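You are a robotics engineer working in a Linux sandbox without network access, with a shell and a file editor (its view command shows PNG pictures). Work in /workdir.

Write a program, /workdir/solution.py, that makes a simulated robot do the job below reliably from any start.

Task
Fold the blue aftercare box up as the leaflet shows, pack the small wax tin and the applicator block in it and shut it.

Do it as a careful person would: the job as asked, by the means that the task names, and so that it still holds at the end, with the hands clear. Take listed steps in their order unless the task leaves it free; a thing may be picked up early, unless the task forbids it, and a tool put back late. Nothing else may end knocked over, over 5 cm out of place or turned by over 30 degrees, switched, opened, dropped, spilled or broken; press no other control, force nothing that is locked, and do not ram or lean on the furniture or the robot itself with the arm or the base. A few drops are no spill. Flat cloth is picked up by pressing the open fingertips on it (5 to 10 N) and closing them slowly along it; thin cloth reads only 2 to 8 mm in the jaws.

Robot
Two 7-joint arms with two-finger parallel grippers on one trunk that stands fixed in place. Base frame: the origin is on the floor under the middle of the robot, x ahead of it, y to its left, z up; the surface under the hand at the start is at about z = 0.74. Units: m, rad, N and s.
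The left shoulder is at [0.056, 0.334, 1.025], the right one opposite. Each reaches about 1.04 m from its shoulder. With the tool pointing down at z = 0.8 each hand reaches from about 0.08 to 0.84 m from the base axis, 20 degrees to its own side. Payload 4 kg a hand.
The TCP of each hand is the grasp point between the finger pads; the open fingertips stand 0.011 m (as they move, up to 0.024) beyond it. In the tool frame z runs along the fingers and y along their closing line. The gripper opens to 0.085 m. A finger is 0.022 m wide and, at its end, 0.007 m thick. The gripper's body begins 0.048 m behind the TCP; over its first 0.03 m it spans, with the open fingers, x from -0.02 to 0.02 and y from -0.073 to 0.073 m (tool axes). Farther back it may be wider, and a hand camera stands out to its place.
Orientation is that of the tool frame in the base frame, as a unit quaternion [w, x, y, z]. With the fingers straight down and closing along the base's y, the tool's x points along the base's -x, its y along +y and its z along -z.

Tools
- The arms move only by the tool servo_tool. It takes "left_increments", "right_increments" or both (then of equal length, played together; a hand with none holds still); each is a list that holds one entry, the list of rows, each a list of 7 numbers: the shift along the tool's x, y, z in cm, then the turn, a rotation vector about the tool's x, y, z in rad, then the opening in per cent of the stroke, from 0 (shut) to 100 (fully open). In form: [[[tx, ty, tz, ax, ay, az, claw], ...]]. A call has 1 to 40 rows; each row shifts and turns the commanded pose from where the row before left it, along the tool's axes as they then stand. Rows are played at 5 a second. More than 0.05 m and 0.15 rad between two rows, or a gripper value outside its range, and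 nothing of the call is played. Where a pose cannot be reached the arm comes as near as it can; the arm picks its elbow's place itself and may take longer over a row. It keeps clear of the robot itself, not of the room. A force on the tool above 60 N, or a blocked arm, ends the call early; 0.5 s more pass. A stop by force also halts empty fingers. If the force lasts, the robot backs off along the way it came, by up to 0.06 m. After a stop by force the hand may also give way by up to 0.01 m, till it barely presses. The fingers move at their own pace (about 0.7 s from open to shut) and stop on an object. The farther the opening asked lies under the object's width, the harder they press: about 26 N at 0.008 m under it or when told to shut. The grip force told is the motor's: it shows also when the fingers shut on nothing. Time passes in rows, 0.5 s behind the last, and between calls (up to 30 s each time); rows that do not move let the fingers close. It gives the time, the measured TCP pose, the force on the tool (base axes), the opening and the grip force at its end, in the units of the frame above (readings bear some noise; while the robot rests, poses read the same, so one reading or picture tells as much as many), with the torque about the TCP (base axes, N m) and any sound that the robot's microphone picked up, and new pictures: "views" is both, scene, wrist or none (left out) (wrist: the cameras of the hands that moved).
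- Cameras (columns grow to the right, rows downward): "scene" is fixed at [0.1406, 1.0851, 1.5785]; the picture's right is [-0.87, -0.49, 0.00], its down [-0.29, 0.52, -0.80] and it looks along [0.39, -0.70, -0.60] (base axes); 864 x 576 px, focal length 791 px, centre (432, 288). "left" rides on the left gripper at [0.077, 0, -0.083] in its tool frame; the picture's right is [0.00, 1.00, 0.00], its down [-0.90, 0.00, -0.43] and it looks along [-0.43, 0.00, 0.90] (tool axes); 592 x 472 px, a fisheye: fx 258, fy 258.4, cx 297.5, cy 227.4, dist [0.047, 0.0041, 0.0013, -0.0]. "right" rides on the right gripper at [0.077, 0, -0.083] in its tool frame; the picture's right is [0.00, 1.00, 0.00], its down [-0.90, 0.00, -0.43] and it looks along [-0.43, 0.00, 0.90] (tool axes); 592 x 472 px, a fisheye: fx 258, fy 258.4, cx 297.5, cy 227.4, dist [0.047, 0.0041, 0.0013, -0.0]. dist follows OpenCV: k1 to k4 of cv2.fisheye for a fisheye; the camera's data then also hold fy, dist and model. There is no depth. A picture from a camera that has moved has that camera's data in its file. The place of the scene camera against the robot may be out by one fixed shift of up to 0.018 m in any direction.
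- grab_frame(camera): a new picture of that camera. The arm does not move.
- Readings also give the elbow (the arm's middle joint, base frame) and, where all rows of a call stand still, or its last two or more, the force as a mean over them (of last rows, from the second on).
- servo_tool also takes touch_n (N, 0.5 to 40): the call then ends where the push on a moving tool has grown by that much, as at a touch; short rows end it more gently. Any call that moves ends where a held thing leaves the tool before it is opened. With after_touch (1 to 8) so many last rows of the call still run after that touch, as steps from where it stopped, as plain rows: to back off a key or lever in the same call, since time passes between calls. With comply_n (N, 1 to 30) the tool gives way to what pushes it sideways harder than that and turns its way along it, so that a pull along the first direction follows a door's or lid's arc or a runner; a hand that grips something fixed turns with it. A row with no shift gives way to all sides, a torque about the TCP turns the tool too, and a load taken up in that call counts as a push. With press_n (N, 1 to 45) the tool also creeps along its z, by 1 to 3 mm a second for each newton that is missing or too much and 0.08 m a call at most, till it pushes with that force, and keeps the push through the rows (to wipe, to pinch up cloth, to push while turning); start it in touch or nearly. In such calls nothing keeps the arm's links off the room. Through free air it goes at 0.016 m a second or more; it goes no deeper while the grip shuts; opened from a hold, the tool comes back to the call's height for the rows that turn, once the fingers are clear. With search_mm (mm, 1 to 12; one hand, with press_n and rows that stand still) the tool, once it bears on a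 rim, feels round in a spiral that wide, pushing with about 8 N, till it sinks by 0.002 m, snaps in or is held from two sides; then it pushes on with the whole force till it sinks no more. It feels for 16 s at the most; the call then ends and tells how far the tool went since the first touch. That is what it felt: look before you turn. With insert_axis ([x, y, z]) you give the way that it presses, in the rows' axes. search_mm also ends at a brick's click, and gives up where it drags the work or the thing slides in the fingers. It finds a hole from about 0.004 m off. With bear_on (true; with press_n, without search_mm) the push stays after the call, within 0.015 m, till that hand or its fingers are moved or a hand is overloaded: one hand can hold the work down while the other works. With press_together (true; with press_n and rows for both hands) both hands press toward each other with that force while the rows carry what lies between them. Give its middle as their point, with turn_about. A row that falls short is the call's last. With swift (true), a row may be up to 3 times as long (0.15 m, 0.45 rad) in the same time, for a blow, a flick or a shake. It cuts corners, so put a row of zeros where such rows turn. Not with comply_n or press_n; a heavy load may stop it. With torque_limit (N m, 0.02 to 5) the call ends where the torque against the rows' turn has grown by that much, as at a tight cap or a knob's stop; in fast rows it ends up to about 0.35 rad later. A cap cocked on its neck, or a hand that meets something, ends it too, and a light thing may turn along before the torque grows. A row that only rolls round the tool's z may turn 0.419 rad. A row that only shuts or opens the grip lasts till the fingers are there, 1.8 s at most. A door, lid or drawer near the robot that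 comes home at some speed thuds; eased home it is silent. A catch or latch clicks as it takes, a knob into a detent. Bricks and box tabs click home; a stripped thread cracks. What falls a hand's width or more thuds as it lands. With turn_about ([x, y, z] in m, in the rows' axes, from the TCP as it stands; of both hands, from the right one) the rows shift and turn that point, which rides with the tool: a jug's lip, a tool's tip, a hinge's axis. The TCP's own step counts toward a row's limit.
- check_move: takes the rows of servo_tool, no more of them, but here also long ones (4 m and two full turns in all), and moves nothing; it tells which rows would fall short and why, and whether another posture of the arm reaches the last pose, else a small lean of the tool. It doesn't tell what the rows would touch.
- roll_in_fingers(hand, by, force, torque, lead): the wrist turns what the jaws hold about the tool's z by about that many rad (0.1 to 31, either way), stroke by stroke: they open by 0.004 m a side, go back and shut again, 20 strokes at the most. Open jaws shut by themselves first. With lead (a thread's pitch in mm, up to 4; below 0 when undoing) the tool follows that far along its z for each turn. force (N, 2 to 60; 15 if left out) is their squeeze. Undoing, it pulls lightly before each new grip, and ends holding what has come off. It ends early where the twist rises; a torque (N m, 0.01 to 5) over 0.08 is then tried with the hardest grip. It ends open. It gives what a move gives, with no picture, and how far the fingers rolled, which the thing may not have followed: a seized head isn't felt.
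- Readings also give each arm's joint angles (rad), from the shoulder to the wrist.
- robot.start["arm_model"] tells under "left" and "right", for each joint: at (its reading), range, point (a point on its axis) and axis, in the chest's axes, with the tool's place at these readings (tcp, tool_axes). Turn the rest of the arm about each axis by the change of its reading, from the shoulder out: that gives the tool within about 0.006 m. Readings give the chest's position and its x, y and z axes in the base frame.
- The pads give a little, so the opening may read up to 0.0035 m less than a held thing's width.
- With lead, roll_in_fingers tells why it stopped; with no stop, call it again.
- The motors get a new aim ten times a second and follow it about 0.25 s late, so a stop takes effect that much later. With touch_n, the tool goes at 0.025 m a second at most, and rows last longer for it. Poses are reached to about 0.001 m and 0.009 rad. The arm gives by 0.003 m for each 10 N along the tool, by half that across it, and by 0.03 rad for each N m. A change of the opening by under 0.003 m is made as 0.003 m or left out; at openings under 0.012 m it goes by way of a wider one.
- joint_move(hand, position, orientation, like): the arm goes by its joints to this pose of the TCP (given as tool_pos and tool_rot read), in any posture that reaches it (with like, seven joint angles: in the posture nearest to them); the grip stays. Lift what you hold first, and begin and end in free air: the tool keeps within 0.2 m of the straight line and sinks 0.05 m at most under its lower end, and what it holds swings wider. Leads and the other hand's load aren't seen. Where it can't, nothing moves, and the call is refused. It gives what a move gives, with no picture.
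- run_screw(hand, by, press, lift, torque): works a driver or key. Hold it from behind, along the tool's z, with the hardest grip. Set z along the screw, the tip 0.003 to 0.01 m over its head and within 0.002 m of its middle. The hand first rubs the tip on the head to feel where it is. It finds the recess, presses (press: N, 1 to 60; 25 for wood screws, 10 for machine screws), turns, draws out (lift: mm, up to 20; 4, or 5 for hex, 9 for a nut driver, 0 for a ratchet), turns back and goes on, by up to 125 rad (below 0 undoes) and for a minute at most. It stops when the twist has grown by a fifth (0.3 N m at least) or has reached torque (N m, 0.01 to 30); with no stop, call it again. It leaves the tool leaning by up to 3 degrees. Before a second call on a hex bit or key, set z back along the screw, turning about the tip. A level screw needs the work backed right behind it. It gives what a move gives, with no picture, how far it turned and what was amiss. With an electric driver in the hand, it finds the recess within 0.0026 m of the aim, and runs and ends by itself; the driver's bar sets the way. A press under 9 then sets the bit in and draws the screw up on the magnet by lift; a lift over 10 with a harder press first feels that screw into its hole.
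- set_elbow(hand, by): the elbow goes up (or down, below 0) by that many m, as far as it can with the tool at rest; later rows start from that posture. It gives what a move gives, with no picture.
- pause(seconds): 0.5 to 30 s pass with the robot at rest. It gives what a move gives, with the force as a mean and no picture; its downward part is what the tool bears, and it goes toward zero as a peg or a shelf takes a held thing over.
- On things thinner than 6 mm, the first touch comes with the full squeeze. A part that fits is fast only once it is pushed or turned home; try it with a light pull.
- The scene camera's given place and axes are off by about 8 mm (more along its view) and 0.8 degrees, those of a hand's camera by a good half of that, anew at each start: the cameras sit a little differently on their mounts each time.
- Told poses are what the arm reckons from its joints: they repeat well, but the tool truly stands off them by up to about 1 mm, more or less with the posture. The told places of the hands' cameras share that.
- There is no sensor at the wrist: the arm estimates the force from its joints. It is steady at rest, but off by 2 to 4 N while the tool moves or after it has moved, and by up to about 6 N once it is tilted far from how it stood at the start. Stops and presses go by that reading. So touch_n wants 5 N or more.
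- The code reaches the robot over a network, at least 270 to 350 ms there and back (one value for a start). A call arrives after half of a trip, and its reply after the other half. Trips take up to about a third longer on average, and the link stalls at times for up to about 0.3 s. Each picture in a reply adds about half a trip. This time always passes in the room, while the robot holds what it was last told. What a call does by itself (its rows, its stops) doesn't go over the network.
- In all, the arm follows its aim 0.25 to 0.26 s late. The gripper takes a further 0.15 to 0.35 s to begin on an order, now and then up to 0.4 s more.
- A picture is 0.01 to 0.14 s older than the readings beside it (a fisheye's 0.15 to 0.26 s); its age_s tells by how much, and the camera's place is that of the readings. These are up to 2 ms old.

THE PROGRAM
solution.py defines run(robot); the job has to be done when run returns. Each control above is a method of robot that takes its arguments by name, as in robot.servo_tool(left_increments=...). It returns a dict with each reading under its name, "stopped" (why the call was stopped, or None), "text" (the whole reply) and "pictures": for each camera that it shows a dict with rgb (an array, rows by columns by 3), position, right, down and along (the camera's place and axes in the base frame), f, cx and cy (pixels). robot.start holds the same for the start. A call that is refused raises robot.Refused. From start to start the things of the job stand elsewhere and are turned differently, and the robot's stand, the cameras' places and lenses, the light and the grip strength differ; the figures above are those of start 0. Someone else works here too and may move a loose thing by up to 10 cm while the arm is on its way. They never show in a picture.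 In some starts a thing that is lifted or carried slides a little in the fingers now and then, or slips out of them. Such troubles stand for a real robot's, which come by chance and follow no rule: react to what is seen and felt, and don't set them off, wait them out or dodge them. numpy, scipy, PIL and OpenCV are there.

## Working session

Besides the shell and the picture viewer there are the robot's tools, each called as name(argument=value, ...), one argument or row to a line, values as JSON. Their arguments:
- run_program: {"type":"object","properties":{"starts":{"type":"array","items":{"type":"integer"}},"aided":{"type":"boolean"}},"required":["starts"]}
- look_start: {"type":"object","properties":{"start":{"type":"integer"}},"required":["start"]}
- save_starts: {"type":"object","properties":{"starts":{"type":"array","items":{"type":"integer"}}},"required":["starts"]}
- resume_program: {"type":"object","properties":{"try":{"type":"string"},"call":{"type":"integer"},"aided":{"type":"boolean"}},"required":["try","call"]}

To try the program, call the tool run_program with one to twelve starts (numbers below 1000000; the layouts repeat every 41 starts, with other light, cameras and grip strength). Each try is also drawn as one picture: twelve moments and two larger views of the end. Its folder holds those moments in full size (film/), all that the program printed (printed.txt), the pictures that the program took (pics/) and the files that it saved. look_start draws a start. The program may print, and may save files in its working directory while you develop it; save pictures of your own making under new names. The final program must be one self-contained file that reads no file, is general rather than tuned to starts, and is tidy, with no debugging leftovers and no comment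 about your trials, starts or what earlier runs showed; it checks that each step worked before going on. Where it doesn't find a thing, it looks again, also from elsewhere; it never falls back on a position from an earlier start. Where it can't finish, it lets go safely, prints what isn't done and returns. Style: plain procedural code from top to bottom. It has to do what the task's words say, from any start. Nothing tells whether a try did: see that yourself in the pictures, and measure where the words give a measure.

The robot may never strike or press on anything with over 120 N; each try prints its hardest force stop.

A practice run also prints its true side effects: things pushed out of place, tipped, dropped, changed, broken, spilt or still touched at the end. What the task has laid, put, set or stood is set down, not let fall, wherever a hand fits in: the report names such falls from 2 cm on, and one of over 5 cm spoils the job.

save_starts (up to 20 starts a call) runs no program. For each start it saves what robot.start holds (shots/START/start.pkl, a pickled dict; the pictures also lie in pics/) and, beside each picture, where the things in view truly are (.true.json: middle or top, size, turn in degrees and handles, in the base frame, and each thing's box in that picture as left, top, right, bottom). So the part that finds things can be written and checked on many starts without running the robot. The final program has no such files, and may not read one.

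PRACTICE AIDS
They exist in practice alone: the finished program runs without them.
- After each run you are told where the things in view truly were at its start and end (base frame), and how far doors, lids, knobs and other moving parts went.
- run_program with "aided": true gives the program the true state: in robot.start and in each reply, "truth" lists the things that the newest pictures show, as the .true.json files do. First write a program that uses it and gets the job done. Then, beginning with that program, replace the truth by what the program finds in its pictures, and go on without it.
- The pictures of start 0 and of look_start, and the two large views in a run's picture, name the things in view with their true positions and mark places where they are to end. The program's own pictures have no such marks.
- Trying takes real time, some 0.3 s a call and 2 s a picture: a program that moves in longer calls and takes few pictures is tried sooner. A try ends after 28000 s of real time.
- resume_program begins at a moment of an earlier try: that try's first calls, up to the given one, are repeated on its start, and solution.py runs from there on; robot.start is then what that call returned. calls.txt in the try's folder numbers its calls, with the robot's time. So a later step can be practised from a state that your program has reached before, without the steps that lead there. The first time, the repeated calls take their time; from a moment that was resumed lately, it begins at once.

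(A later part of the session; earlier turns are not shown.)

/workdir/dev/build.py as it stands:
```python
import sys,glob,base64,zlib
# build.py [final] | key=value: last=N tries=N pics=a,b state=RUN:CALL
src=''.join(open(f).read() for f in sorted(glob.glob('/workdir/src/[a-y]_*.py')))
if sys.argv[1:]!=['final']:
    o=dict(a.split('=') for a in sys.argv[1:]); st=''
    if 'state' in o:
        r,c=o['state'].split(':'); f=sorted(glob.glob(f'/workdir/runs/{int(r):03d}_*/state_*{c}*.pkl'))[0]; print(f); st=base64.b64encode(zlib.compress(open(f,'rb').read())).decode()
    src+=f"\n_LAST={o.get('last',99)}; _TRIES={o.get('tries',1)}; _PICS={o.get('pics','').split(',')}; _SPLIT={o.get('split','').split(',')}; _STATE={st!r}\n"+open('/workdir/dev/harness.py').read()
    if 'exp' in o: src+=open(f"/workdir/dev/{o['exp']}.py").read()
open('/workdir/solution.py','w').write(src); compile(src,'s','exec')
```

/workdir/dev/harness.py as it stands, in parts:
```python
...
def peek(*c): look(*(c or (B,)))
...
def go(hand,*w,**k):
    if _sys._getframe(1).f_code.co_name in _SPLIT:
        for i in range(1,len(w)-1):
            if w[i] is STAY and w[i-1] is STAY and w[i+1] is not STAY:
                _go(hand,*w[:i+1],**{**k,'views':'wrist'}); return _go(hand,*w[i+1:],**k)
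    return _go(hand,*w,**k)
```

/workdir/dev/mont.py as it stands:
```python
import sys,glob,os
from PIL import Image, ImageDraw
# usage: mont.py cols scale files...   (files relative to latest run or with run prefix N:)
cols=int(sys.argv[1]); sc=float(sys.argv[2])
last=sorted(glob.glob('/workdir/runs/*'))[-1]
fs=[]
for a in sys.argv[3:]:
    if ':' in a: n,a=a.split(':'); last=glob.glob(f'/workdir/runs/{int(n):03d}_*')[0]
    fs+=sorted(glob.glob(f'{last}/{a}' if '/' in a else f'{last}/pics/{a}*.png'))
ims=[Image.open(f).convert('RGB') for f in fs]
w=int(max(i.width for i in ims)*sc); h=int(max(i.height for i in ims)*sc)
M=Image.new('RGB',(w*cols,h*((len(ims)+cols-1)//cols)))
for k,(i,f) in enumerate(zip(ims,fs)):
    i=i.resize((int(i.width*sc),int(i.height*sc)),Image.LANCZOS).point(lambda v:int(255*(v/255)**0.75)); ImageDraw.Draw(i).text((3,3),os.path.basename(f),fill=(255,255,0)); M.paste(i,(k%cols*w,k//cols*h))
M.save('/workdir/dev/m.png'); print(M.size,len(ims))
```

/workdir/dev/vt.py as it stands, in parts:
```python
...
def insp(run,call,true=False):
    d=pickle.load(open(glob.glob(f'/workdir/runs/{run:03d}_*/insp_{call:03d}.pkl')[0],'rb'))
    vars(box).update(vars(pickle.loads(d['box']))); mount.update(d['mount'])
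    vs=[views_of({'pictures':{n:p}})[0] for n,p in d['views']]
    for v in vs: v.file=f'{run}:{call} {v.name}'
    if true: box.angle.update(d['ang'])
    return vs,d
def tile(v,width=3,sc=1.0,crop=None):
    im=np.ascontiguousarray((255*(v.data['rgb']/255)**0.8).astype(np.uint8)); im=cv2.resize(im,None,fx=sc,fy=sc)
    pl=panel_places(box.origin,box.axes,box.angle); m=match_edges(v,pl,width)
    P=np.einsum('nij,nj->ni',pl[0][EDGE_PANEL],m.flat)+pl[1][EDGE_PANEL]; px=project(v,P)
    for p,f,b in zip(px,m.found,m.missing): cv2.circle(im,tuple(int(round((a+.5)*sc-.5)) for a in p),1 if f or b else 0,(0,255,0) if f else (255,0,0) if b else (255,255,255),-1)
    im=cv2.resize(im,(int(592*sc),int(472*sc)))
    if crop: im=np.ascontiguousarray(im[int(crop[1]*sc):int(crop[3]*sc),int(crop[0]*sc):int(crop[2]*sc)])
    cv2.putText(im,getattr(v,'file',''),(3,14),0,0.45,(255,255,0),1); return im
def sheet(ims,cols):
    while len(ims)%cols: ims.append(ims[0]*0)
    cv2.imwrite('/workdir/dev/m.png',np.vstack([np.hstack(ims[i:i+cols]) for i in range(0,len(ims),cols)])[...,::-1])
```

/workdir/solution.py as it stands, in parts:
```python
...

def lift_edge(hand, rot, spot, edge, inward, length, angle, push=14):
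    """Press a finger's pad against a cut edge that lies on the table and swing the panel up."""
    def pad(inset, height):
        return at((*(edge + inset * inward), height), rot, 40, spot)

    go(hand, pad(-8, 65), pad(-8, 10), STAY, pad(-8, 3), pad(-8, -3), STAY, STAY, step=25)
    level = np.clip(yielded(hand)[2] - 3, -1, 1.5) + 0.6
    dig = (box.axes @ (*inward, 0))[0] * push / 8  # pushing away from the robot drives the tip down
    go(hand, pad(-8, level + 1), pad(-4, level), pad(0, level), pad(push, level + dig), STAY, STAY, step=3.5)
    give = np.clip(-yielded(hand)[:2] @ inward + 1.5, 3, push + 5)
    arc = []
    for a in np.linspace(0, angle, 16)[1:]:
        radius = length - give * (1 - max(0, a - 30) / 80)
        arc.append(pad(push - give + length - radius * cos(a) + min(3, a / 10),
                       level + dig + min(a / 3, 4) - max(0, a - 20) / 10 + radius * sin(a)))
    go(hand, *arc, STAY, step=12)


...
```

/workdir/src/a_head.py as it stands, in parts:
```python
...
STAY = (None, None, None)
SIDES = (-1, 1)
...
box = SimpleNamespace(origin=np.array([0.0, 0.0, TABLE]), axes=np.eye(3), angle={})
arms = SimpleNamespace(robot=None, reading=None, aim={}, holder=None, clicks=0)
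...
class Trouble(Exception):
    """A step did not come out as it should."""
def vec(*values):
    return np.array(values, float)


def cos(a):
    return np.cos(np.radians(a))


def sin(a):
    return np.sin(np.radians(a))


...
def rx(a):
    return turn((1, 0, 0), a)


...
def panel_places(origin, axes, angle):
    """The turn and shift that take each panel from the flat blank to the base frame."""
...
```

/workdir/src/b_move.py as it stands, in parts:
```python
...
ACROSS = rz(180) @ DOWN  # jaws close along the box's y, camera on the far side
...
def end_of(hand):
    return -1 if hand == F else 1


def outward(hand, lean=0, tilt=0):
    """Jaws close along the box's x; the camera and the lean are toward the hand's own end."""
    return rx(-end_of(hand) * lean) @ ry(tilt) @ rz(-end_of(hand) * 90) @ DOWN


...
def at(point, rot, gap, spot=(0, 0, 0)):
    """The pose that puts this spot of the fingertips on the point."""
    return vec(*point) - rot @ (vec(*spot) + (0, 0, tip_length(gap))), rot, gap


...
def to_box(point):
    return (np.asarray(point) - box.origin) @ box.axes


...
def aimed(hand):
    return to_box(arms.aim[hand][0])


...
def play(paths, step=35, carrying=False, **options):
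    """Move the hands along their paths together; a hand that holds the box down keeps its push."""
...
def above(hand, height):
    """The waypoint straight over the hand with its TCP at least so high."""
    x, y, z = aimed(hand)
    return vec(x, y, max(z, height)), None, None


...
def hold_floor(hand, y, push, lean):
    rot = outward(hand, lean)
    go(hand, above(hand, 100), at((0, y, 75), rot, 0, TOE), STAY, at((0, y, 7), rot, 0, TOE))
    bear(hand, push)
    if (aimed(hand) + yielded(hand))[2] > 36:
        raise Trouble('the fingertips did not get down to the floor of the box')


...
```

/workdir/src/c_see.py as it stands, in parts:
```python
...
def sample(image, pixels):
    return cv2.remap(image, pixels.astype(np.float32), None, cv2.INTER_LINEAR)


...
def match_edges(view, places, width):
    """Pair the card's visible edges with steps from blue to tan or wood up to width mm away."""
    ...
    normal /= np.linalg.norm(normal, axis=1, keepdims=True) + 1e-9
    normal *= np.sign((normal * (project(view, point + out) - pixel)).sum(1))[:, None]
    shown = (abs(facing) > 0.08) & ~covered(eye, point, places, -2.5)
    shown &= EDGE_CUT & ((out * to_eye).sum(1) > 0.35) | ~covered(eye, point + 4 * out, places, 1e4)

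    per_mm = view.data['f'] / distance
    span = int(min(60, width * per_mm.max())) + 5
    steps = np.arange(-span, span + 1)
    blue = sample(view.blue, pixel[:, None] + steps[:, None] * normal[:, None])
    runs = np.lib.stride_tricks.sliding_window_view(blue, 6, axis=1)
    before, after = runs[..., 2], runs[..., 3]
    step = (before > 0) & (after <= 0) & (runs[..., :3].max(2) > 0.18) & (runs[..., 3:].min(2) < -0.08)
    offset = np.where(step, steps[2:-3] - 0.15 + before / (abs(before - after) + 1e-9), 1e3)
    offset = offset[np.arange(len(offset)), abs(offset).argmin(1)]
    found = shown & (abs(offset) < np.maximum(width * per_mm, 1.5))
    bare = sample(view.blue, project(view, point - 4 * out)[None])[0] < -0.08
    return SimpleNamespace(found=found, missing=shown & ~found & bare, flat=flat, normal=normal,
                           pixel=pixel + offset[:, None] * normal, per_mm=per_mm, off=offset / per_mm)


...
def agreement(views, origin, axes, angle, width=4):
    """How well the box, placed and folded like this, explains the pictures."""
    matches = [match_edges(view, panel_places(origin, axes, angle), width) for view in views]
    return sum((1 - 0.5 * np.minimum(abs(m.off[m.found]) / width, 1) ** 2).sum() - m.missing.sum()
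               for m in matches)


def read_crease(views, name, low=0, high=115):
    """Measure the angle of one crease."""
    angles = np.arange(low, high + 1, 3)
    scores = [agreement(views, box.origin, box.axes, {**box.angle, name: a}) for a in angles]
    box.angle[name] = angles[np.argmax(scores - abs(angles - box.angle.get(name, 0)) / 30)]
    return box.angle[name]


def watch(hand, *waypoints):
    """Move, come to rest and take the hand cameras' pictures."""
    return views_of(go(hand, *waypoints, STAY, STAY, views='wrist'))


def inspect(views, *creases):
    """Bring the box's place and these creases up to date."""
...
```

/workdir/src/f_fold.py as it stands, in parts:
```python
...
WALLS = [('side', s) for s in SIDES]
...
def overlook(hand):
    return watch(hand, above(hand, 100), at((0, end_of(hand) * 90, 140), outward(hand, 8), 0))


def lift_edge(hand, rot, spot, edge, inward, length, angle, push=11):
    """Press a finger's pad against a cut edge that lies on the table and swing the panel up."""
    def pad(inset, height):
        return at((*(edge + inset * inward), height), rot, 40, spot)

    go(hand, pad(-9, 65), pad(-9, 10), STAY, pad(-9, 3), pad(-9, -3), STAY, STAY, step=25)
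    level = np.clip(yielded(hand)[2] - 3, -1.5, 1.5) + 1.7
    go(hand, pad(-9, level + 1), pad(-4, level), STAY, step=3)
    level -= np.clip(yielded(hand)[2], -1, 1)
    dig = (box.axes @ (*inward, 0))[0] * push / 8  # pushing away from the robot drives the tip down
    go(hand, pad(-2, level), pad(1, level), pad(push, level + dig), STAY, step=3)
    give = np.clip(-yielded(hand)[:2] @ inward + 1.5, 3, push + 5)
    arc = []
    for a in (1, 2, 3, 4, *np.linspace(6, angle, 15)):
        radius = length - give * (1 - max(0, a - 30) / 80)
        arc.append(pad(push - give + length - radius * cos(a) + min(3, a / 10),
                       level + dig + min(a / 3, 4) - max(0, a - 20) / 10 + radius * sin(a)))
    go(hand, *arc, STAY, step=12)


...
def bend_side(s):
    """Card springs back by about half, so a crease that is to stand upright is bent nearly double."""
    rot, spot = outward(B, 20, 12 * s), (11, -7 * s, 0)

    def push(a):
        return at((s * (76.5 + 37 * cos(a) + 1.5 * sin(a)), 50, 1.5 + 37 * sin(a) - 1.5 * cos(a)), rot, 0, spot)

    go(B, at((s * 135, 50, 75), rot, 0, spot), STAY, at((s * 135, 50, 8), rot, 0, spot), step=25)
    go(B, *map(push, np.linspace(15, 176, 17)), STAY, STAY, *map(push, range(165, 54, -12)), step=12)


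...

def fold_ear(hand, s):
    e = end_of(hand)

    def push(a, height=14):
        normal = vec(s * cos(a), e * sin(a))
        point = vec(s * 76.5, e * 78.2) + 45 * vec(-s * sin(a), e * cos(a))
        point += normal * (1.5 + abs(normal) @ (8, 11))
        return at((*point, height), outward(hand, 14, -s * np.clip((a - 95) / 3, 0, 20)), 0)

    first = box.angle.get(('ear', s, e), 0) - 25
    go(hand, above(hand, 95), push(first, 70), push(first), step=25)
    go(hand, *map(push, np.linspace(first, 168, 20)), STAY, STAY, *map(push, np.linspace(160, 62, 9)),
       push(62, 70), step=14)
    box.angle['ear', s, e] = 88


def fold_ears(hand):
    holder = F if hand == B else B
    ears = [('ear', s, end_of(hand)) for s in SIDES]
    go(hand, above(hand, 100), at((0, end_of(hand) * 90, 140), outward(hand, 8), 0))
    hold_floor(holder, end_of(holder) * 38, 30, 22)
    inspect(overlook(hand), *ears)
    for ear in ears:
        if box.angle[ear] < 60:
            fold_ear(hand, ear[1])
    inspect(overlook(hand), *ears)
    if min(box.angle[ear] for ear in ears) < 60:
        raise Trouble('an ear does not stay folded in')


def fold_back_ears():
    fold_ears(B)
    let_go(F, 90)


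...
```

View /workdir/dev/m.png

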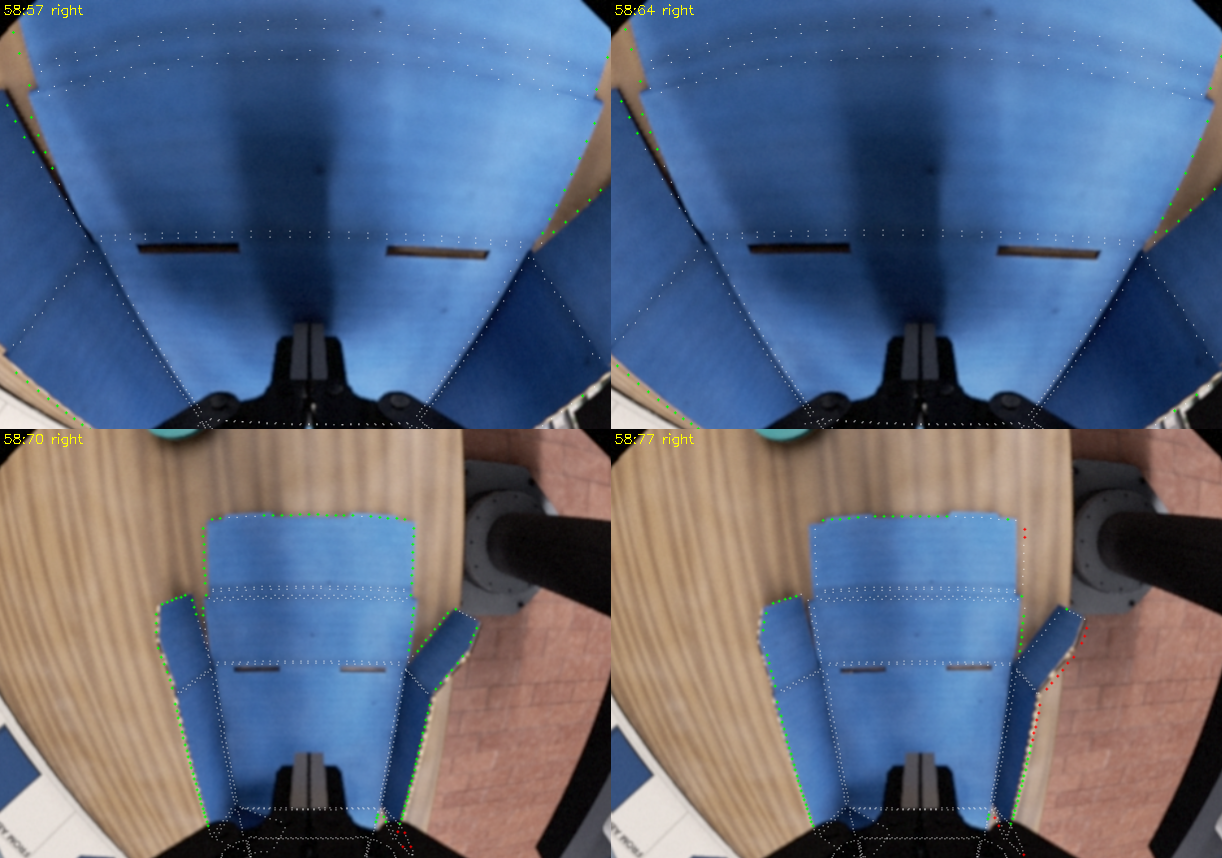

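```bash
cd /workdir && python3 - <<'E'
p='src/c_see.py'; s=open(p).read()
s=s.replace('''    return SimpleNamespace(found=found, missing=shown & ~found & bare, flat=flat, normal=normal,
''','''    plain = ((blue > 0.12) | (abs(steps) > (width + 3) * per_mm[:, None])).all(1)
    return SimpleNamespace(found=found, missing=shown & ~found & (bare | plain), flat=flat, normal=normal,
''')
a=s.index('def read_crease'); b=s.index('def watch')
s=s[:a]+'''def read_crease(views, name):
    """Measure the angle of one crease."""
    angles = np.arange(-60 if name[0] == 'ear' else 0, 118, 3)
    scores = [agreement(views, box.origin, box.axes, {**box.angle, name: a}) for a in angles]
    box.angle[name] = angles[np.argmax(scores - abs(angles - box.angle.get(name, 0)) / 50)]


'''+s[b:]
open(p,'w').write(s)

p='src/f_fold.py'; s=open(p).read()
s=s.replace('angle, push=11):','angle, push=14):')
s=s.replace('''    go(hand, pad(-2, level), pad(1, level), pad(push, level + dig), STAY, step=3)
''','''    holding = aimed(arms.holder)
    play({hand: [pad(-2, level), pad(0.5, level), pad(push, level + dig), STAY],
          arms.holder: [STAY, STAY, STAY, (holding - (push - 8) * vec(*inward, 0), None, None)]}, step=3)
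''')
s=s.replace('''    go(hand, *arc, STAY, step=12)
''','''    play({hand: [*arc, STAY], arms.holder: [STAY] * 15 + [(holding, None, None)]}, step=12)
''')
s=s.replace("np.linspace(15, 176, 17)), STAY, STAY, *map(push, range(165, 54, -12))","np.linspace(15, 164, 17)), STAY, STAY, *map(push, range(150, 54, -12))")
a=s.index('def fold_ear('); b=s.index('def fold_back_ears')
s=s[:a]+'''def fold_ear(hand, s):
    e, side = end_of(hand), box.angle['side', s]

    def push(a, height=14):
        normal = vec(s * cos(a), e * sin(a))
        point = vec(s * (76.5 + 13 * cos(side)), e * 78.2) + 45 * vec(-s * sin(a), e * cos(a))
        point += normal * (1.5 + abs(normal) @ (8, 11))
        return at((*point, height), outward(hand, 14, -s * np.clip((a - 95) / 3, 0, 20)), 0)

    first = box.angle['ear', s, e] - 25 - 0.8 * max(0, 85 - side)
    go(hand, above(hand, 100), push(first, 75), push(first), step=25)
    go(hand, *map(push, np.linspace(first, 174, 20)), STAY, STAY, *map(push, np.linspace(160, 62, 9)),
       push(62, 75), step=14)
    box.angle['ear', s, e] = 88


def fold_ears(hand):
    holder = F if hand == B else B
    ears = [('ear', s, end_of(hand)) for s in SIDES]
    go(hand, above(hand, 100), at((0, end_of(hand) * 90, 140), outward(hand, 8), 0))
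    hold_floor(holder, end_of(holder) * 38, 30, 22)
    for _ in range(3):
        inspect(overlook(hand), *WALLS, *ears)
        loose = [ear for ear in ears if box.angle[ear] < 78]
        if not loose:
            return
        for ear in loose:
            fold_ear(hand, ear[1])
    raise Trouble('an ear does not stay folded in')


'''+s[b:]
open(p,'w').write(s)
E
cat > dev/t5.py <<'E'
exec(open('/workdir/dev/vt.py').read())
def nm(k): return k if isinstance(k,str) else k[0][0]+''.join('-+'[x>0] for x in k[1:])
for a in sys.argv[1:]:
    r,_,c=a.partition(':')
    for f in sorted(glob.glob(f'/workdir/runs/{int(r):03d}_*/insp_*.pkl')):
        call=int(f[-7:-4])
        if c and call<int(c): continue
        vs,d=insp(int(r),call); cr=d['cr']
        if cr and cr[0][0]=='ear': cr=(*WALLS,*cr)
        t=time.time()
        try: inspect(vs,*cr); ok=''
        except Trouble: ok='BAD'
        pl=panel_places(box.origin,box.axes,box.angle); ms=[match_edges(v,pl,3) for v in vs]
        print(r,call,ok,f'{time.time()-t:.1f}s',[(int(m.found.sum()),int(m.missing.sum())) for m in ms],to_box(np.array(d['T']['blue aftercare box']['centre'])*1000)[:2],' '.join(f"{nm(k)} {box.angle[k]:.0f}/{d['ang'].get(k,-99):.0f}" for k in cr))
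E
python3 dev/t5.py 58; nproc
```

```text
58 22 BAD 2.2s [(62, 63), (144, 24)] [ 0.  -0.8] s- 3/0 s+ 3/0
58 29 BAD 2.2s [(65, 64), (90, 52)] [ 4.3 -1.5] s- 0/3 s+ 3/0
58 36 BAD 2.2s [(44, 43), (104, 30)] [ 3.2 -1.2] s- 48/37 s+ 3/0
58 40 BAD 2.2s [(46, 19), (119, 37)] [-0.3 -0.6] s- 81/82 s+ 3/0
58 47 BAD 2.1s [(41, 24), (48, 58)] [-3.3 -0.3] s- 81/82 s+ 36/36
58 51 BAD 2.1s [(9, 18), (101, 43)] [-0.6 -0.4] s- 81/82 s+ 75/77
58 57 BAD 4.7s [(36, 7), (152, 40)] [-1.2 -1.5] s- 81/82 s+ 78/77 e-+ -36/-35 e++ -9/-11
58 64 BAD 4.7s [(38, 8), (148, 43)] [-0.8 -0.8] s- 84/82 s+ 72/71 e-+ -36/-35 e++ 87/85
58 70 BAD 4.8s [(127, 8), (50, 71)] [-0.9 -1.7] s- 81/82 s+ 72/71 e-- -36/-35 e+- -9/-11
58 77 BAD 4.8s [(102, 14), (48, 62)] [ 1.8 -1.1] s- 87/82 s+ 57/60 e-- -27/-35 e+- -9/-7
2
```

```bash
cd /workdir && python3 - <<'E'
exec(open('/workdir/dev/vt.py').read())
sheet([tile(v,sc=1.0) for c in (22,64,70) for v in insp(58,c,True)[0]],3)
E
```

```text
(no output)
```

View /workdir/dev/m.png

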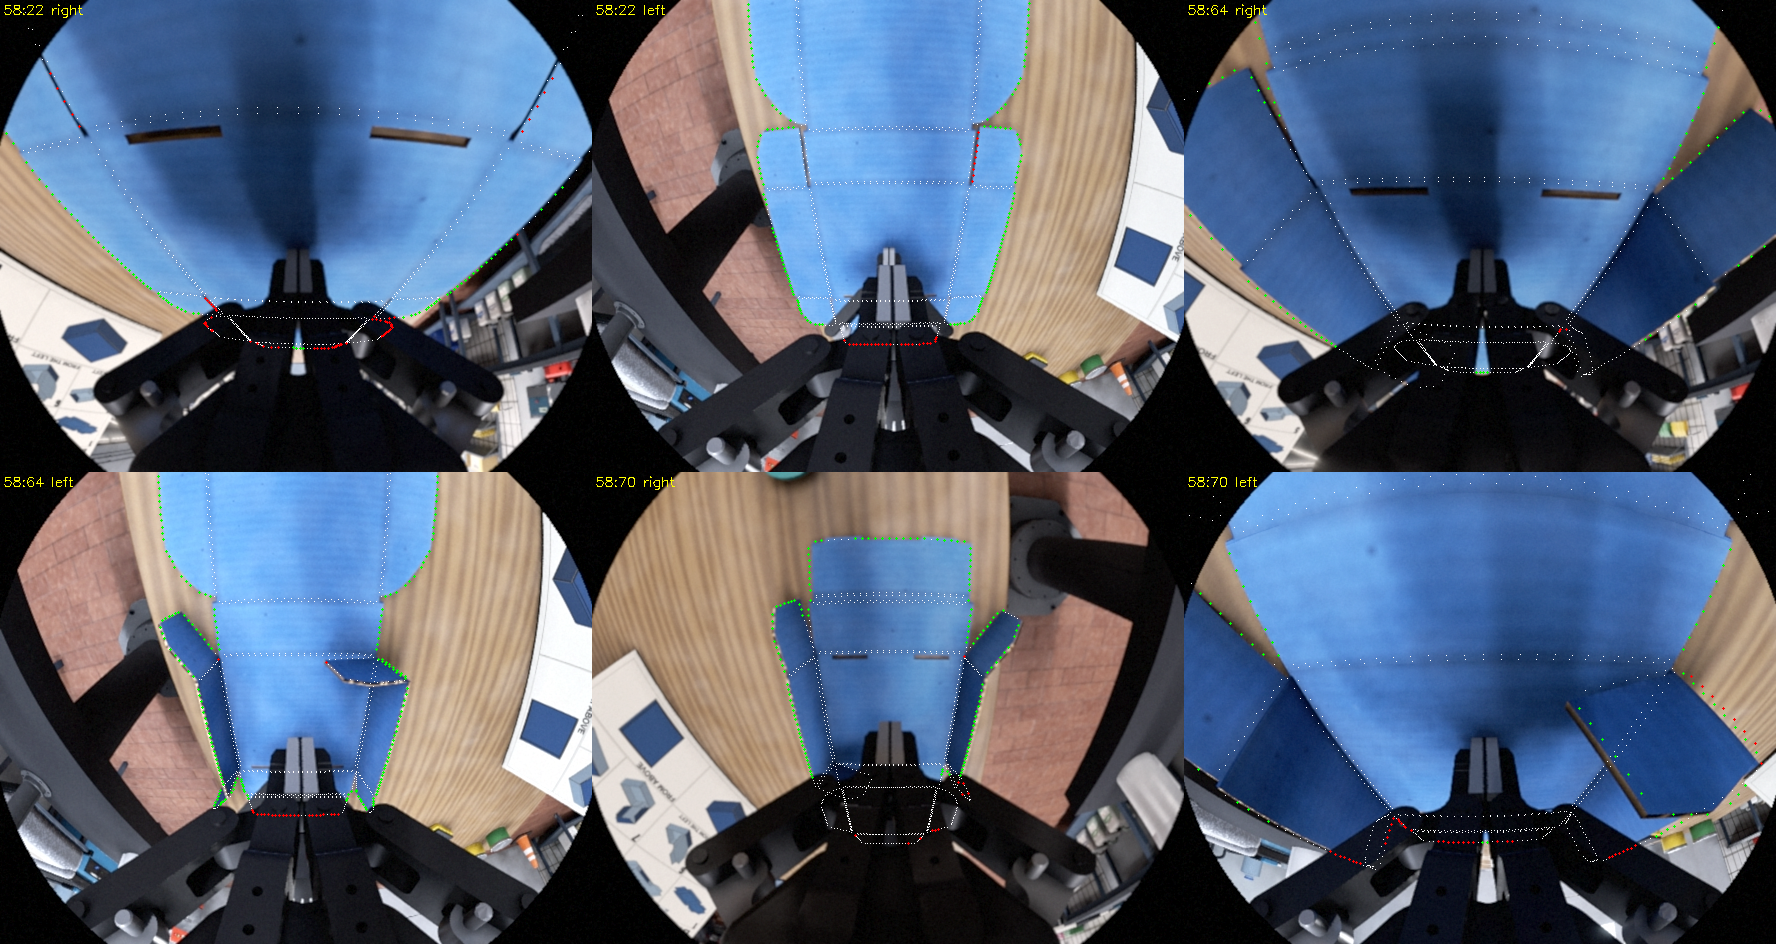

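```bash
cd /workdir && python3 - <<'E'
p='src/c_see.py'; s=open(p).read()
s=s.replace('''    blue = sample(view.blue, pixel[:, None] + steps[:, None] * normal[:, None])
''','''    across = pixel[:, None] + steps[:, None] * normal[:, None]
    blue, tint = sample(view.blue, across), sample(view.rgb, across) @ (-1, 0, 1)
''')
s=s.replace('''    plain = ((blue > 0.12) | (abs(steps) > (width + 3) * per_mm[:, None])).all(1)
''','''    plain = ((tint > 20 + 0.4 * tint[:, [span]]) | (abs(steps) > (width + 3) * per_mm[:, None])).all(1)
''')
open(p,'w').write(s)
E
python3 dev/t5.py 58; sed -i "/if cr and cr\[0\]\[0\]=='ear'/d" dev/t5.py;  python3 dev/build.py state=56:fold_sides split=bend_side,fold_ear,bend_wing
```

```text
58 22  2.3s [(72, 9), (143, 0)] [ 0.3 -0.9] s- -0/0 s+ 0/0
58 29  2.2s [(67, 5), (147, 0)] [ 0.1 -0.5] s- 3/3 s+ 0/0
58 36  2.3s [(45, 11), (141, 0)] [-0.2 -0.6] s- 38/37 s+ -0/0
58 40  2.3s [(50, 10), (117, 13)] [-0.2 -0.9] s- 83/82 s+ -0/0
58 47  2.3s [(40, 0), (116, 11)] [ 0.4 -0.3] s- 83/82 s+ 36/36
58 51 BAD 2.3s [(9, 0), (100, 18)] [-0.6 -0.4] s- 84/82 s+ 75/77
58 57  4.9s [(36, 6), (150, 18)] [ 0.1 -0.7] s- 83/82 s+ 77/77 e-+ -34/-35 e++ -11/-11
58 64  4.9s [(37, 5), (149, 25)] [-0.1 -1.2] s- 83/82 s+ 71/71 e-+ -34/-35 e++ 97/85
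58 70  5.0s [(132, 9), (48, 23)] [ 0.3 -0.9] s- 83/82 s+ 71/71 e-- -34/-35 e+- -11/-11
58 77 BAD 5.0s [(102, 11), (48, 17)] [ 1.8 -1.1] s- 87/82 s+ 57/60 e-- -27/-35 e+- -9/-7
/workdir/runs/056_start3/state_018_fold_sides.pkl
```

resume_program(
  try="056_start3",
  call=18,
  aided=true,
)

```text
start 3: the program ran to its end; ended at 287 s after 69 calls; force stops 1, the hardest at 60 N; side effects: none; picture: runs/059_start3/film.png
truly, at the start (base frame, m): blue aftercare box middle [0.661, 0.158, 0.741], turned 5.0 degrees; small wax tin middle [0.602, -0.151, 0.749], turned 171.0 degrees; blue aftercare box inside top [0.661, 0.16, 0.743], turned 5.0 degrees; applicator block middle [0.805, -0.206, 0.749], turned -46.0 degrees; blue aftercare box left back ear middle [0.549, 0.255, 0.741], turned to 0.0 degrees (shut 90.0, open 0.0); blue aftercare box left side middle [0.559, 0.149, 0.741], turned to -0.0 degrees (shut 90.0, open 0.0); blue aftercare box left lid wing middle [0.55, 0.361, 0.741], turned to 0.0 degrees (shut 90.0, open 0.0); blue aftercare box back wall middle [0.651, 0.265, 0.741], turned to -0.0 degrees (shut 90.0, open 0.0); blue aftercare box left front ear middle [0.569, 0.042, 0.741], turned to -0.0 degrees (shut 90.0, open 0.0); blue aftercare box lid middle [0.642, 0.366, 0.741], turned to 0.0 degrees (shut 90.0, open 0.0); blue aftercare box front wall middle [0.67, 0.051, 0.741], turned to -0.0 degrees (shut 90.0, open 0.0); blue aftercare box inner wall middle [0.676, -0.006, 0.741], turned to 0.0 degrees (shut 90.0, open 0.0); blue aftercare box right back ear middle [0.753, 0.273, 0.741], turned to 0.0 degrees (shut 90.0, open 0.0); blue aftercare box wall top middle [0.673, 0.022, 0.741], turned to -0.0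 degrees (shut 90.0, open 0.0); blue aftercare box right side middle [0.762, 0.167, 0.741], turned to -0.0 degrees (shut 90.0, open 0.0); blue aftercare box lid flap middle [0.633, 0.463, 0.741], turned to 0.0 degrees (shut 90.0, open 0.0)
truly, at the end (base frame, m): blue aftercare box middle [0.549, 0.132, 0.742], turned -5.0 degrees; small wax tin middle [0.602, -0.151, 0.749], turned 171.0 degrees; blue aftercare box inside top [0.549, 0.134, 0.743], turned -5.0 degrees; applicator block middle [0.805, -0.206, 0.749], turned -46.0 degrees; blue aftercare box inner wall middle [0.539, 0.017, 0.814], turned to 33.0 degrees (shut 90.0, open 0.0); blue aftercare box wall top middle [0.539, 0.02, 0.786], turned to 1.3 degrees (shut 90.0, open 0.0); blue aftercare box right front ear middle [0.598, 0.05, 0.775], turned to 90.3 degrees (shut 90.0, open 0.0); blue aftercare box left back ear middle [0.498, 0.216, 0.775], turned to 89.7 degrees (shut 90.0, open 0.0); blue aftercare box right back ear middle [0.612, 0.206, 0.774], turned to 89.0 degrees (shut 90.0, open 0.0); blue aftercare box front wall middle [0.54, 0.036, 0.762], turned to 54.7 degrees (shut 90.0, open 0.0); blue aftercare box left front ear middle [0.485, 0.06, 0.775], turned to 91.0 degrees (shut 90.0, open 0.0); blue aftercare box back wall middle [0.559, 0.239, 0.742], turned to 0.0 degrees (shut 90.0, open 0.0); blue aftercare box right side middle [0.633, 0.125, 0.766], turned to 72.8 degrees (shut 90.0, open 0.0); blue aftercare box left side middle [0.464, 0.14, 0.766], turned to 70.5 degrees (shut 90.0, open 0.0); blue aftercare box lid middle [0.568, 0.341, 0.741], turned to -0.0 degrees (shut 90.0, open 0.0); blue aftercare box left lid wing middle [0.477, 0.352, 0.742], turned to 0.0 degrees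 (shut 90.0, open 0.0)
truly, parts that move: blue aftercare box left back ear turns from 90 (shut) to 0 (open) degrees: 0 at the start, -25.9 to 168.2 on the way, 89.7 at the end; blue aftercare box left side turns from 90 (shut) to 0 (open) degrees: -0 at the start, -0 to 146.6 on the way, 70.5 at the end; blue aftercare box left lid wing turns from 90 (shut) to 0 (open) degrees: 0 at the start, 0 to 0 on the way, 0 at the end; blue aftercare box back wall turns from 90 (shut) to 0 (open) degrees: -0 at the start, -0 to -0 on the way, 0 at the end; blue aftercare box left front ear turns from 90 (shut) to 0 (open) degrees: -0 at the start, -26 to 170.3 on the way, 91 at the end; blue aftercare box lid turns from 90 (shut) to 0 (open) degrees: 0 at the start, 0 to 0 on the way, -0 at the end; blue aftercare box front wall turns from 90 (shut) to 0 (open) degrees: -0 at the start, -0 to 97.9 on the way, 54.7 at the end; blue aftercare box inner wall turns from 90 (shut) to 0 (open) degrees: 0 at the start, -3.5 to 81.8 on the way, 33 at the end
Trying to roll the front wall over and lock it: stopped in row 35 (right hand): the force on the tool passed its limit at 60 N (the readings are from after the stop); the commanded pose is now the measured one
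Not done: roll the front wall over and lock it; raise the back wall; fold the wings; fold the flap; pack the tin; pack the block; shut the lid
```

```bash
cd /workdir && dev/l | grep -v -E "hold_floor|clear_hands|overlook|let_go|lift_side<" | sed 's/<[a-z_]*//'
```

```text
/workdir/runs/059_start3
== fold_sides at call 18 [546. 131.8] -5.5 [-1.6 -0.9 11.4 0.4 0.3 0.2] [-1.3 4. -8.3 -0.1 0.2 -0.3]
 T box[0. -0.8 1. ] -0.5d t0
 SEE box[-0.1 -1.1 1. ] -0.4d t0 s- 0/0 s+ 0/0
24 71s lift_edge B[-118 11.8 24.7] e[0.8 0.3 3 ] f[0 -1 9] o40.5 hold[-0.4 -8.2][0 3 28] 
25 72s lift_edge B[-114 11.9 26.5] e[-0.2 0.4 0.1] f[-1 0 1] o40.1 hold[-0.4 -8.2][-1 3 28] 
26 75s lift_edge B[-107.6 11.6 26.2] e[-11.8 0.1 -1.8] f[-16 3 8] o42.2 hold[-0.7 -8.3][7 5 25] 
27 80s lift_edge B[-67.6 10.8 69.6] e[-3 -0.7 -1.3] f[-3 -3 4] o40.5 hold[0.3 -9.3][1 1 27] 
 T s-=38.3 box[2. -1.9 1. ] -0.4d t0
 SEE box[-0. -0.9 1. ] -0.3d t0 s- 41/38 s+ -0/0
30 90s bend_side B[-147.4 47.4 31.6] e[-0.5 0.2 -0.8] f[1 0 2] o0.0 hold[-1.7 -8.3][1 1 28] 
31 95s bend_side B[-56.2 46.7 45.7] e[-3 -0.5 8.1] f[-9 1 22] o0.0 hold[-1.6 -8.3][1 1 27] 
 T s-=146.6 e--=-26.0 e-+=-25.9 box[-0. -0.9 1. ] -0.3d t0
32 97s bend_side B[-105.6 46.7 58.2] e[-0.8 -0.4 -0.9] f[1 1 1] o0.0 hold[-1.6 -8.4][1 1 28] 
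 T s-=77.1 e--=-13.4 e-+=-13.4 box[-0. -0.9 1. ] -0.3d t0
 SEE box[0.4 -1.4 1. ] -0.2d t0 s- 79/77 s+ 0/0
35 109s lift_edge B[120.5 10.4 26.4] e[1.8 -1.1 4.7] f[0 -1 10] o40.5 hold[-1.2 -8.9][1 1 28] 
36 111s lift_edge B[113.9 11.9 27.3] e[0.2 0.4 -0.6] f[3 0 5] o40.1 hold[-1.2 -8.8][1 1 28] 
37 114s lift_edge B[106 12.8 29.7] e[10.3 1.3 2.9] f[20 0 1] o42.5 hold[-1.8 -8.3][-8 -3 32] 
38 119s lift_edge B[68.1 13.2 76.7] e[4.9 1.8 6.4] f[7 3 12] o40.8 hold[-2.2 -8.5][-1 0 29] 
 T s+=36.7 box[-0.7 -0.5 1. ] -0.2d t0
 SEE box[-0.1 -0.1 1. ] -0.9d t0 s- 78/77 s+ 36/37
41 129s bend_side B[147.4 46.9 32.8] e[0.5 -0.3 0.4] f[-1 -1 2] o0.0 hold[-1.7 -8.1][-2 1 29] 
42 134s bend_side B[57.6 47.5 48 ] e[4.4 0.3 10.4] f[4 -1 16] o0.0 hold[-1.7 -8.1][-1 1 28] 
 T s+=142.3 e+-=-15.0 e++=-15.0 box[-0.1 -0.1 1. ] -0.9d t0
43 137s bend_side B[104.4 46.7 58.5] e[-0.3 -0.5 -0.6] f[0 0 1] o0.0 hold[-1.7 -8.1][-2 1 29] 
 T s+=75.1 e+-=-4.9 e++=-4.8 box[-0.1 -0.1 1. ] -0.9d t0
 SEE box[0.5 -1.1 1. ] -0.8d t0 s- 79/77 s+ 75/75
== fold_back_ears at call 45 [546.6 132.2] -5.2
46 144s fold_ears B[0.8 93.5 162.8] e[0.8 0.1 -1 ] f[-1 -1 3] o0.0 
 T box[0.6 -2.1 1. ] -0.8d t0
 SEE box[0.6 -0.8 1. ] -0.8d t0 s- 79/77 s+ 75/75 e-+ -12/-13 e++ -5/-5
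51 160s fold_ear B[-121 106.8 36.6] e[-0.5 -0.3 -0.7] f[-1 0 3] o0.0 hold[-0.8 -36.4][-1 1 29] 
52 165s fold_ear B[-55.3 39.8 35.7] e[0.3 -0.2 -0.2] f[1 -1 3] o0.0 hold[-0.8 -36.4][-1 1 29] 
 T s-=71.5 e-+=168.2 box[0.6 -0.8 1. ] -0.8d t0
53 169s fold_ear B[-46.3 118.1 98.4] e[0.1 -0.2 0.1] f[1 -1 2] o0.0 hold[-0.8 -36.4][-1 1 29] 
54 172s fold_ear B[119.5 109.6 36.5] e[0.4 -1 -0.8] f[1 0 4] o0.0 hold[-0.8 -36.4][-1 1 29] 
55 178s fold_ear B[56.4 39.3 36.4] e[0 -0.7 0.5] f[-1 0 3] o0.0 hold[-0.8 -36.4][-1 1 29] 
 T e-+=89.8 s+=68.1 e++=167.3 box[0.6 -0.8 1. ] -0.8d t0
56 182s fold_ear B[47.5 117.5 99 ] e[0.3 -0.8 0.7] f[0 -1 2] o0.0 hold[-0.8 -36.4][-1 1 29] 
 T e++=89.1 box[0.6 -0.8 1. ] -0.8d t0
 SEE box[1. -1.3 1. ] -0.7d t0 s- 73/72 s+ 67/68 e-+ 99/90 e++ 93/89
== fold_front_ears at call 58 [546.1 131.4] -5.3
59 194s fold_ears F[0.3 -93.7 161.5] e[0.3 -0.3 -2.3] f[-1 0 0] o0.0 
 T box[1. -1.3 1. ] -0.7d t0
 SEE box[0.8 0.2 1. ] -0.6d t0 s- 72/72 s+ 69/68 e-- -13/-13 e+- -5/-5
64 210s fold_ear F[-124.4 -102.7 35.8] e[0 -0.6 -1.5] f[0 0 1] o0.0 hold[-0.2 37.2][-1 -1 32] 
65 215s fold_ear F[-57 -40.4 34.5] e[0.1 -0.3 -1.4] f[0 0 0] o0.0 hold[-0.2 37.1][-1 -1 32] 
 T s-=70.6 e--=170.3 box[0.8 0.2 1. ] -0.6d t0
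66 219s fold_ear F[-47.4 -118.7 96.9] e[0.5 -0.3 -1.4] f[-1 0 0] o0.0 hold[-0.1 37.2][-1 -1 32] 
67 222s fold_ear F[123.8 -107.6 36.5] e[1.2 -0.6 -0.8] f[0 0 2] o0.0 hold[-0.1 37.2][-1 -1 32] 
68 228s fold_ear F[58.4 -40.4 34.8] e[0.7 -0.4 -1.1] f[-2 -1 0] o0.0 hold[-0.1 37.2][-1 -1 32] 
 T e--=91.0 s+=69.0 e+-=169.5 box[0.8 0.2 1. ] -0.6d t0
69 232s fold_ear F[49 -118.6 97.3] e[0.5 -0.3 -1 ] f[-1 0 0] o0.0 hold[-0.1 37.2][-1 -1 32] 
 T e+-=90.3 box[0.8 0.2 1. ] -0.6d t0
 SEE box[0.8 0.8 1. ] -0.6d t0 s- 72/71 s+ 70/69 e-- 91/91 e+- 90/90
== raise_front at call 70 [546.2 129.3] -5.4
71 243s raise_front F[0.6 -178.6 102.1] e[0.6 -0.4 -0.3] f[0 0 1] o40.1 hold[0 37.7][-1 -1 32] 
72 245s lift_edge F[-0.4 -179.2 24.9] e[-0.4 0 5.5] f[-5 -2 12] o40.5 hold[0 37.7][-1 -1 32] 
73 248s lift_edge F[0 -174.1 25.7] e[0 0.2 0.1] f[0 0 0] o40.1 hold[0 37.7][-1 -1 32] 
74 250s lift_edge F[0.7 -168.3 24.6] e[0.7 -12 -1.1] f[-3 -17 5] o42.2 hold[0 37.5][-2 7 33] 
75 255s lift_edge F[0.1 -121.3 69.4] e[0.1 -0.7 -0.3] f[0 -2 2] o40.1 hold[0 38][0 -1 32] 
76 258s raise_front F[0.5 -142.9 50.8] e[0.5 -4.5 -2.1] f[0 -7 2] o2.7 hold[0 38.1][0 -1 32] 
77 262s raise_front F[0.7 -84.8 107.6] e[0.7 -0.8 1.7] f[0 -4 4] o2.7 hold[0 38.3][0 -1 32] 
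78 266s raise_front F[0.2 -110.5 136.4] e[0.2 0.7 -0.2] f[-1 0 0] o29.9 hold[0 38.3][0 -1 32] 
== lock_front at call 78 [546.2 129.3] -5.4
79 268s lock_front F[25.2 -179.4 76.7] e[0.2 -0.4 0.7] f[-1 -1 3] o44.9 hold[0 38.3][0 -1 32] 
80 276s lock_front F[29.3 -63.6 83.8] e[4.3 15.9 49.2] f[1 -3 5] o23.5 hold[1.9 38.9][-2 -1 5] stopped in row 35 (right hand): the force on the tool passed its limit at 60 N (the readin
== TROUBLE stopped in row 35 (right hand): the force on the tool passed its limit at 60 N (the readings are from after the stop); the commanded pose is now the measured one
```

```bash
cd /workdir && ls runs/059*/film; cat dev/e7c.py; head -30 runs/028_*/printed.txt | cut -c1-170; python3 dev/mont.py 2 0.75 film/10_* film/11_*
```

```text
00_50s.png
01_61s.png
02_75s.png
03_97s.png
04_111s.png
05_129s.png
06_145s.png
07_160s.png
08_182s.png
09_222s.png
10_257s.png
11_287s.png
XF=rz(-180)@DOWN
def front_lift():
    g=40; R=rx(6)@XF; tp=(0,g/2,0); z0=0.7; push=12
    def arc(a,r): return at((0,-136-(52-r)*cos(a),z0+(52-r)*sin(a)),R,g,tp)
    go(F,at((0,-193,z0),R,g,tp),N,arc(0,push),N,*[arc(a,push-max(0,a-40)/8) for a in np.arange(4,85,4)],N,step=5,tag='arc',views='wrist')
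    def wall(a,g=0): return at((0,-81.5-54.4*cos(a),29+53*sin(a)),R,g)
    go(F,at((0,-139,29),R,g,tp),at((0,-139,29),R,20,(0,10,0)),wall(0),N,N,N,step=8,tag='grip',views='wrist')
    go(F,*[wall(a) for a in range(5,91,5)],N,tag='raise',views='both')
    go(F,wall(60),wall(60,30),N,N,N,at((0,-109,115),R,30),step=15,tag='rel',views='both')
def front_roll():
    g=45; R=rx(12)@XF; tp=(0,-g/2-3,0); r=38
    def arc(a): return at((0,-81.5+r*sin(a)-5*cos(a),52.5+r*cos(a)+1.5*sin(a)),R,g,tp)
    go(F,at((0,-150,120),R,g,tp),at((0,-150,62),R,g,tp),at((0,-125,66),R,g,tp),step=20,tag="pre")
    go(F,*[arc(a) for a in range(0,91,10)],N,step=8,tag='over',views='both')
    tp=(0,g/2,0)
    for z,g in((30,45),(22,30),(15,20),(15,12),(15,6)):
        go(F,at((0,-85,z),rx(12*g/45)@XF,g,(0,g/2,0)),N,N,step=5,tag='down',views='wrist')
    see('scene','left')
def run(robot):
    init(robot)
    front_roll()
      fw=89 iw=103 lbe=84 lfe=90 ls=88 rbe=83 rfe=90 rs=88 wt=71 box=[0.494, 0.123, 0.742] -11.0 t0
[dn] 293s r [ -0.2 -76.5  35.2] e[0.4 0.9 3.7] 0.3d F[-1. -1.  1.] o12.8 oF[-1.  2.  3.] stopped in row 4 (right hand): the held thing left the tool;
[dn] 293s l [-63.3 -75.7  80.9] e[-0.7  0.6  0.6] 0.1d F[-1.  2.  3.] o0.0 oF[-1. -1.  1.] stopped in row 4 (right hand): the held thing left the tool;
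      fw=90 iw=106 lbe=84 lfe=90 ls=88 rbe=83 rfe=90 rs=88 wt=69 box=[0.493, 0.124, 0.742] -11.0 t0
[shut] 296s r [  1.9 -78.   35.2] e[ 0.9 -0.6  0. ] 0.3d F[ 0. -2. -0.] o9.2 oF[-1.  2.  3.] 
[shut] 296s l [-61.7 -76.8  81.1] e[ 0.5 -0.3  0.2] 0.2d F[-1.  2.  3.] o0.0 oF[ 0. -2. -0.] 
      bw=-2 fw=90 iw=112 lbe=84 lfe=90 ls=88 rbe=83 rfe=90 rs=88 wt=68 box=[0.494, 0.125, 0.744] -10.0 t2
[press] 298s r [ -0.1 -79.3  35.2] e[ 1.1 -0.8  0. ] 0.1d F[ 1. -2.  1.] o9.2 oF[-5.  4. 20.] 
[press] 298s l [-63.8 -77.   80.6] e[ 0.5 -0.5  7.7] 0.8d F[-5.  4. 20.] o0.0 oF[ 1. -2.  1.] 
      bw=-2 fw=90 iw=112 lbe=84 lfe=90 ls=88 rbe=83 rfe=90 rs=88 wt=68 box=[0.494, 0.125, 0.744] -11.0 t2
[loose] 300s r [  1.  -78.5  35.3] e[0.8 0.1 0.1] 0.2d F[ 0. -1.  1.] o11.2 oF[-5.  3. 19.] 
[loose] 300s l [-62.3 -77.7  80.2] e[ 0.6 -0.1  7.3] 0.8d F[-5.  3. 19.] o0.0 oF[ 0. -1.  1.] 
      bw=-2 fw=90 iw=109 lbe=84 lfe=90 ls=88 rbe=83 rfe=90 rs=88 wt=70 box=[0.494, 0.125, 0.743] -11.0 t1
[loose] 302s r [  0.9 -78.5  35.6] e[0.7 0.  0.4] 0.2d F[ 0. -1.  1.] o14.4 oF[-4.  3. 19.] 
[loose] 302s l [-62.1 -78.   80.2] e[ 0.9 -0.3  7.3] 0.9d F[-4.  3. 19.] o0.0 oF[ 0. -1.  1.] 
      bw=-2 fw=90 iw=109 lbe=84 lfe=90 ls=88 rbe=83 rfe=90 rs=88 wt=70 box=[0.494, 0.125, 0.743] -10.0 t1
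[loose] 305s r [ -0.8 -78.6  35.6] e[ 0.4 -0.1  0.4] 0.2d F[ 0. -1.  1.] o30.0 oF[-4.  3. 18.] 
[loose] 305s l [-63.3 -77.1  80.2] e[ 1.  -0.5  7.3] 0.8d F[-4.  3. 18.] o0.0 oF[ 0. -1.  1.] 
      bw=-2 fw=90 iw=109 lbe=84 lfe=90 ls=88 rbe=83 rfe=90 rs=88 wt=70 box=[0.494, 0.125, 0.743] -10.0 t1
[up] 307s l [-64.1 -77.  120.5] e[ 0.2 -0.5 -2.4] 0.3d F[-3.  1. -6.] o0.0 oF[ 2. -1.  6.] 
      fw=88 iw=98 lbe=84 lfe=89 ls=88 rbe=83 rfe=89 rs=88 wt=55 box=[0.494, 0.115, 0.743] -10.0 t1
(960, 300) 2
```

View /workdir/dev/m.png

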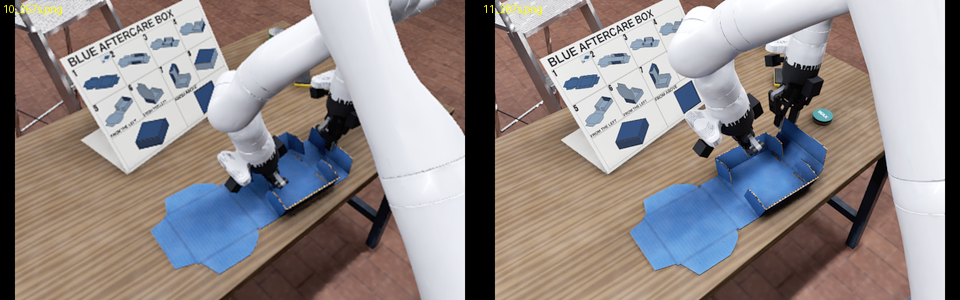

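```bash
cd /workdir && cat > dev/x2.py <<'E'
def experiment():
    x, rot, spot = 25, rx(12) @ ACROSS, (0, -25.5, 0)
    roll = [at((x, -81.5 + 38 * sin(a) - 5 * cos(a), 52.5 + 38 * cos(a) + 1.5 * sin(a)), rot, 45, spot)
            for a in range(0, 91, 15)]
    go(F, above(F, 130), at((x, -150, 120), rot, 45, spot), at((x, -150, 62), rot, 45, spot), step=20,views='wrist')
    for p in [at((x, -125, 66), rot, 45, spot), *roll]: go(F,p,step=7,views='wrist')
    peek('scene')
E
python3 dev/build.py state=59:lock_front exp=x2; grep -A1 -h -E "over|down|raise|rel" runs/02[12]_*/printed.txt | cut -c1-150 | head -40
```

```text
/workdir/runs/059_start3/state_078_lock_front.pkl
```

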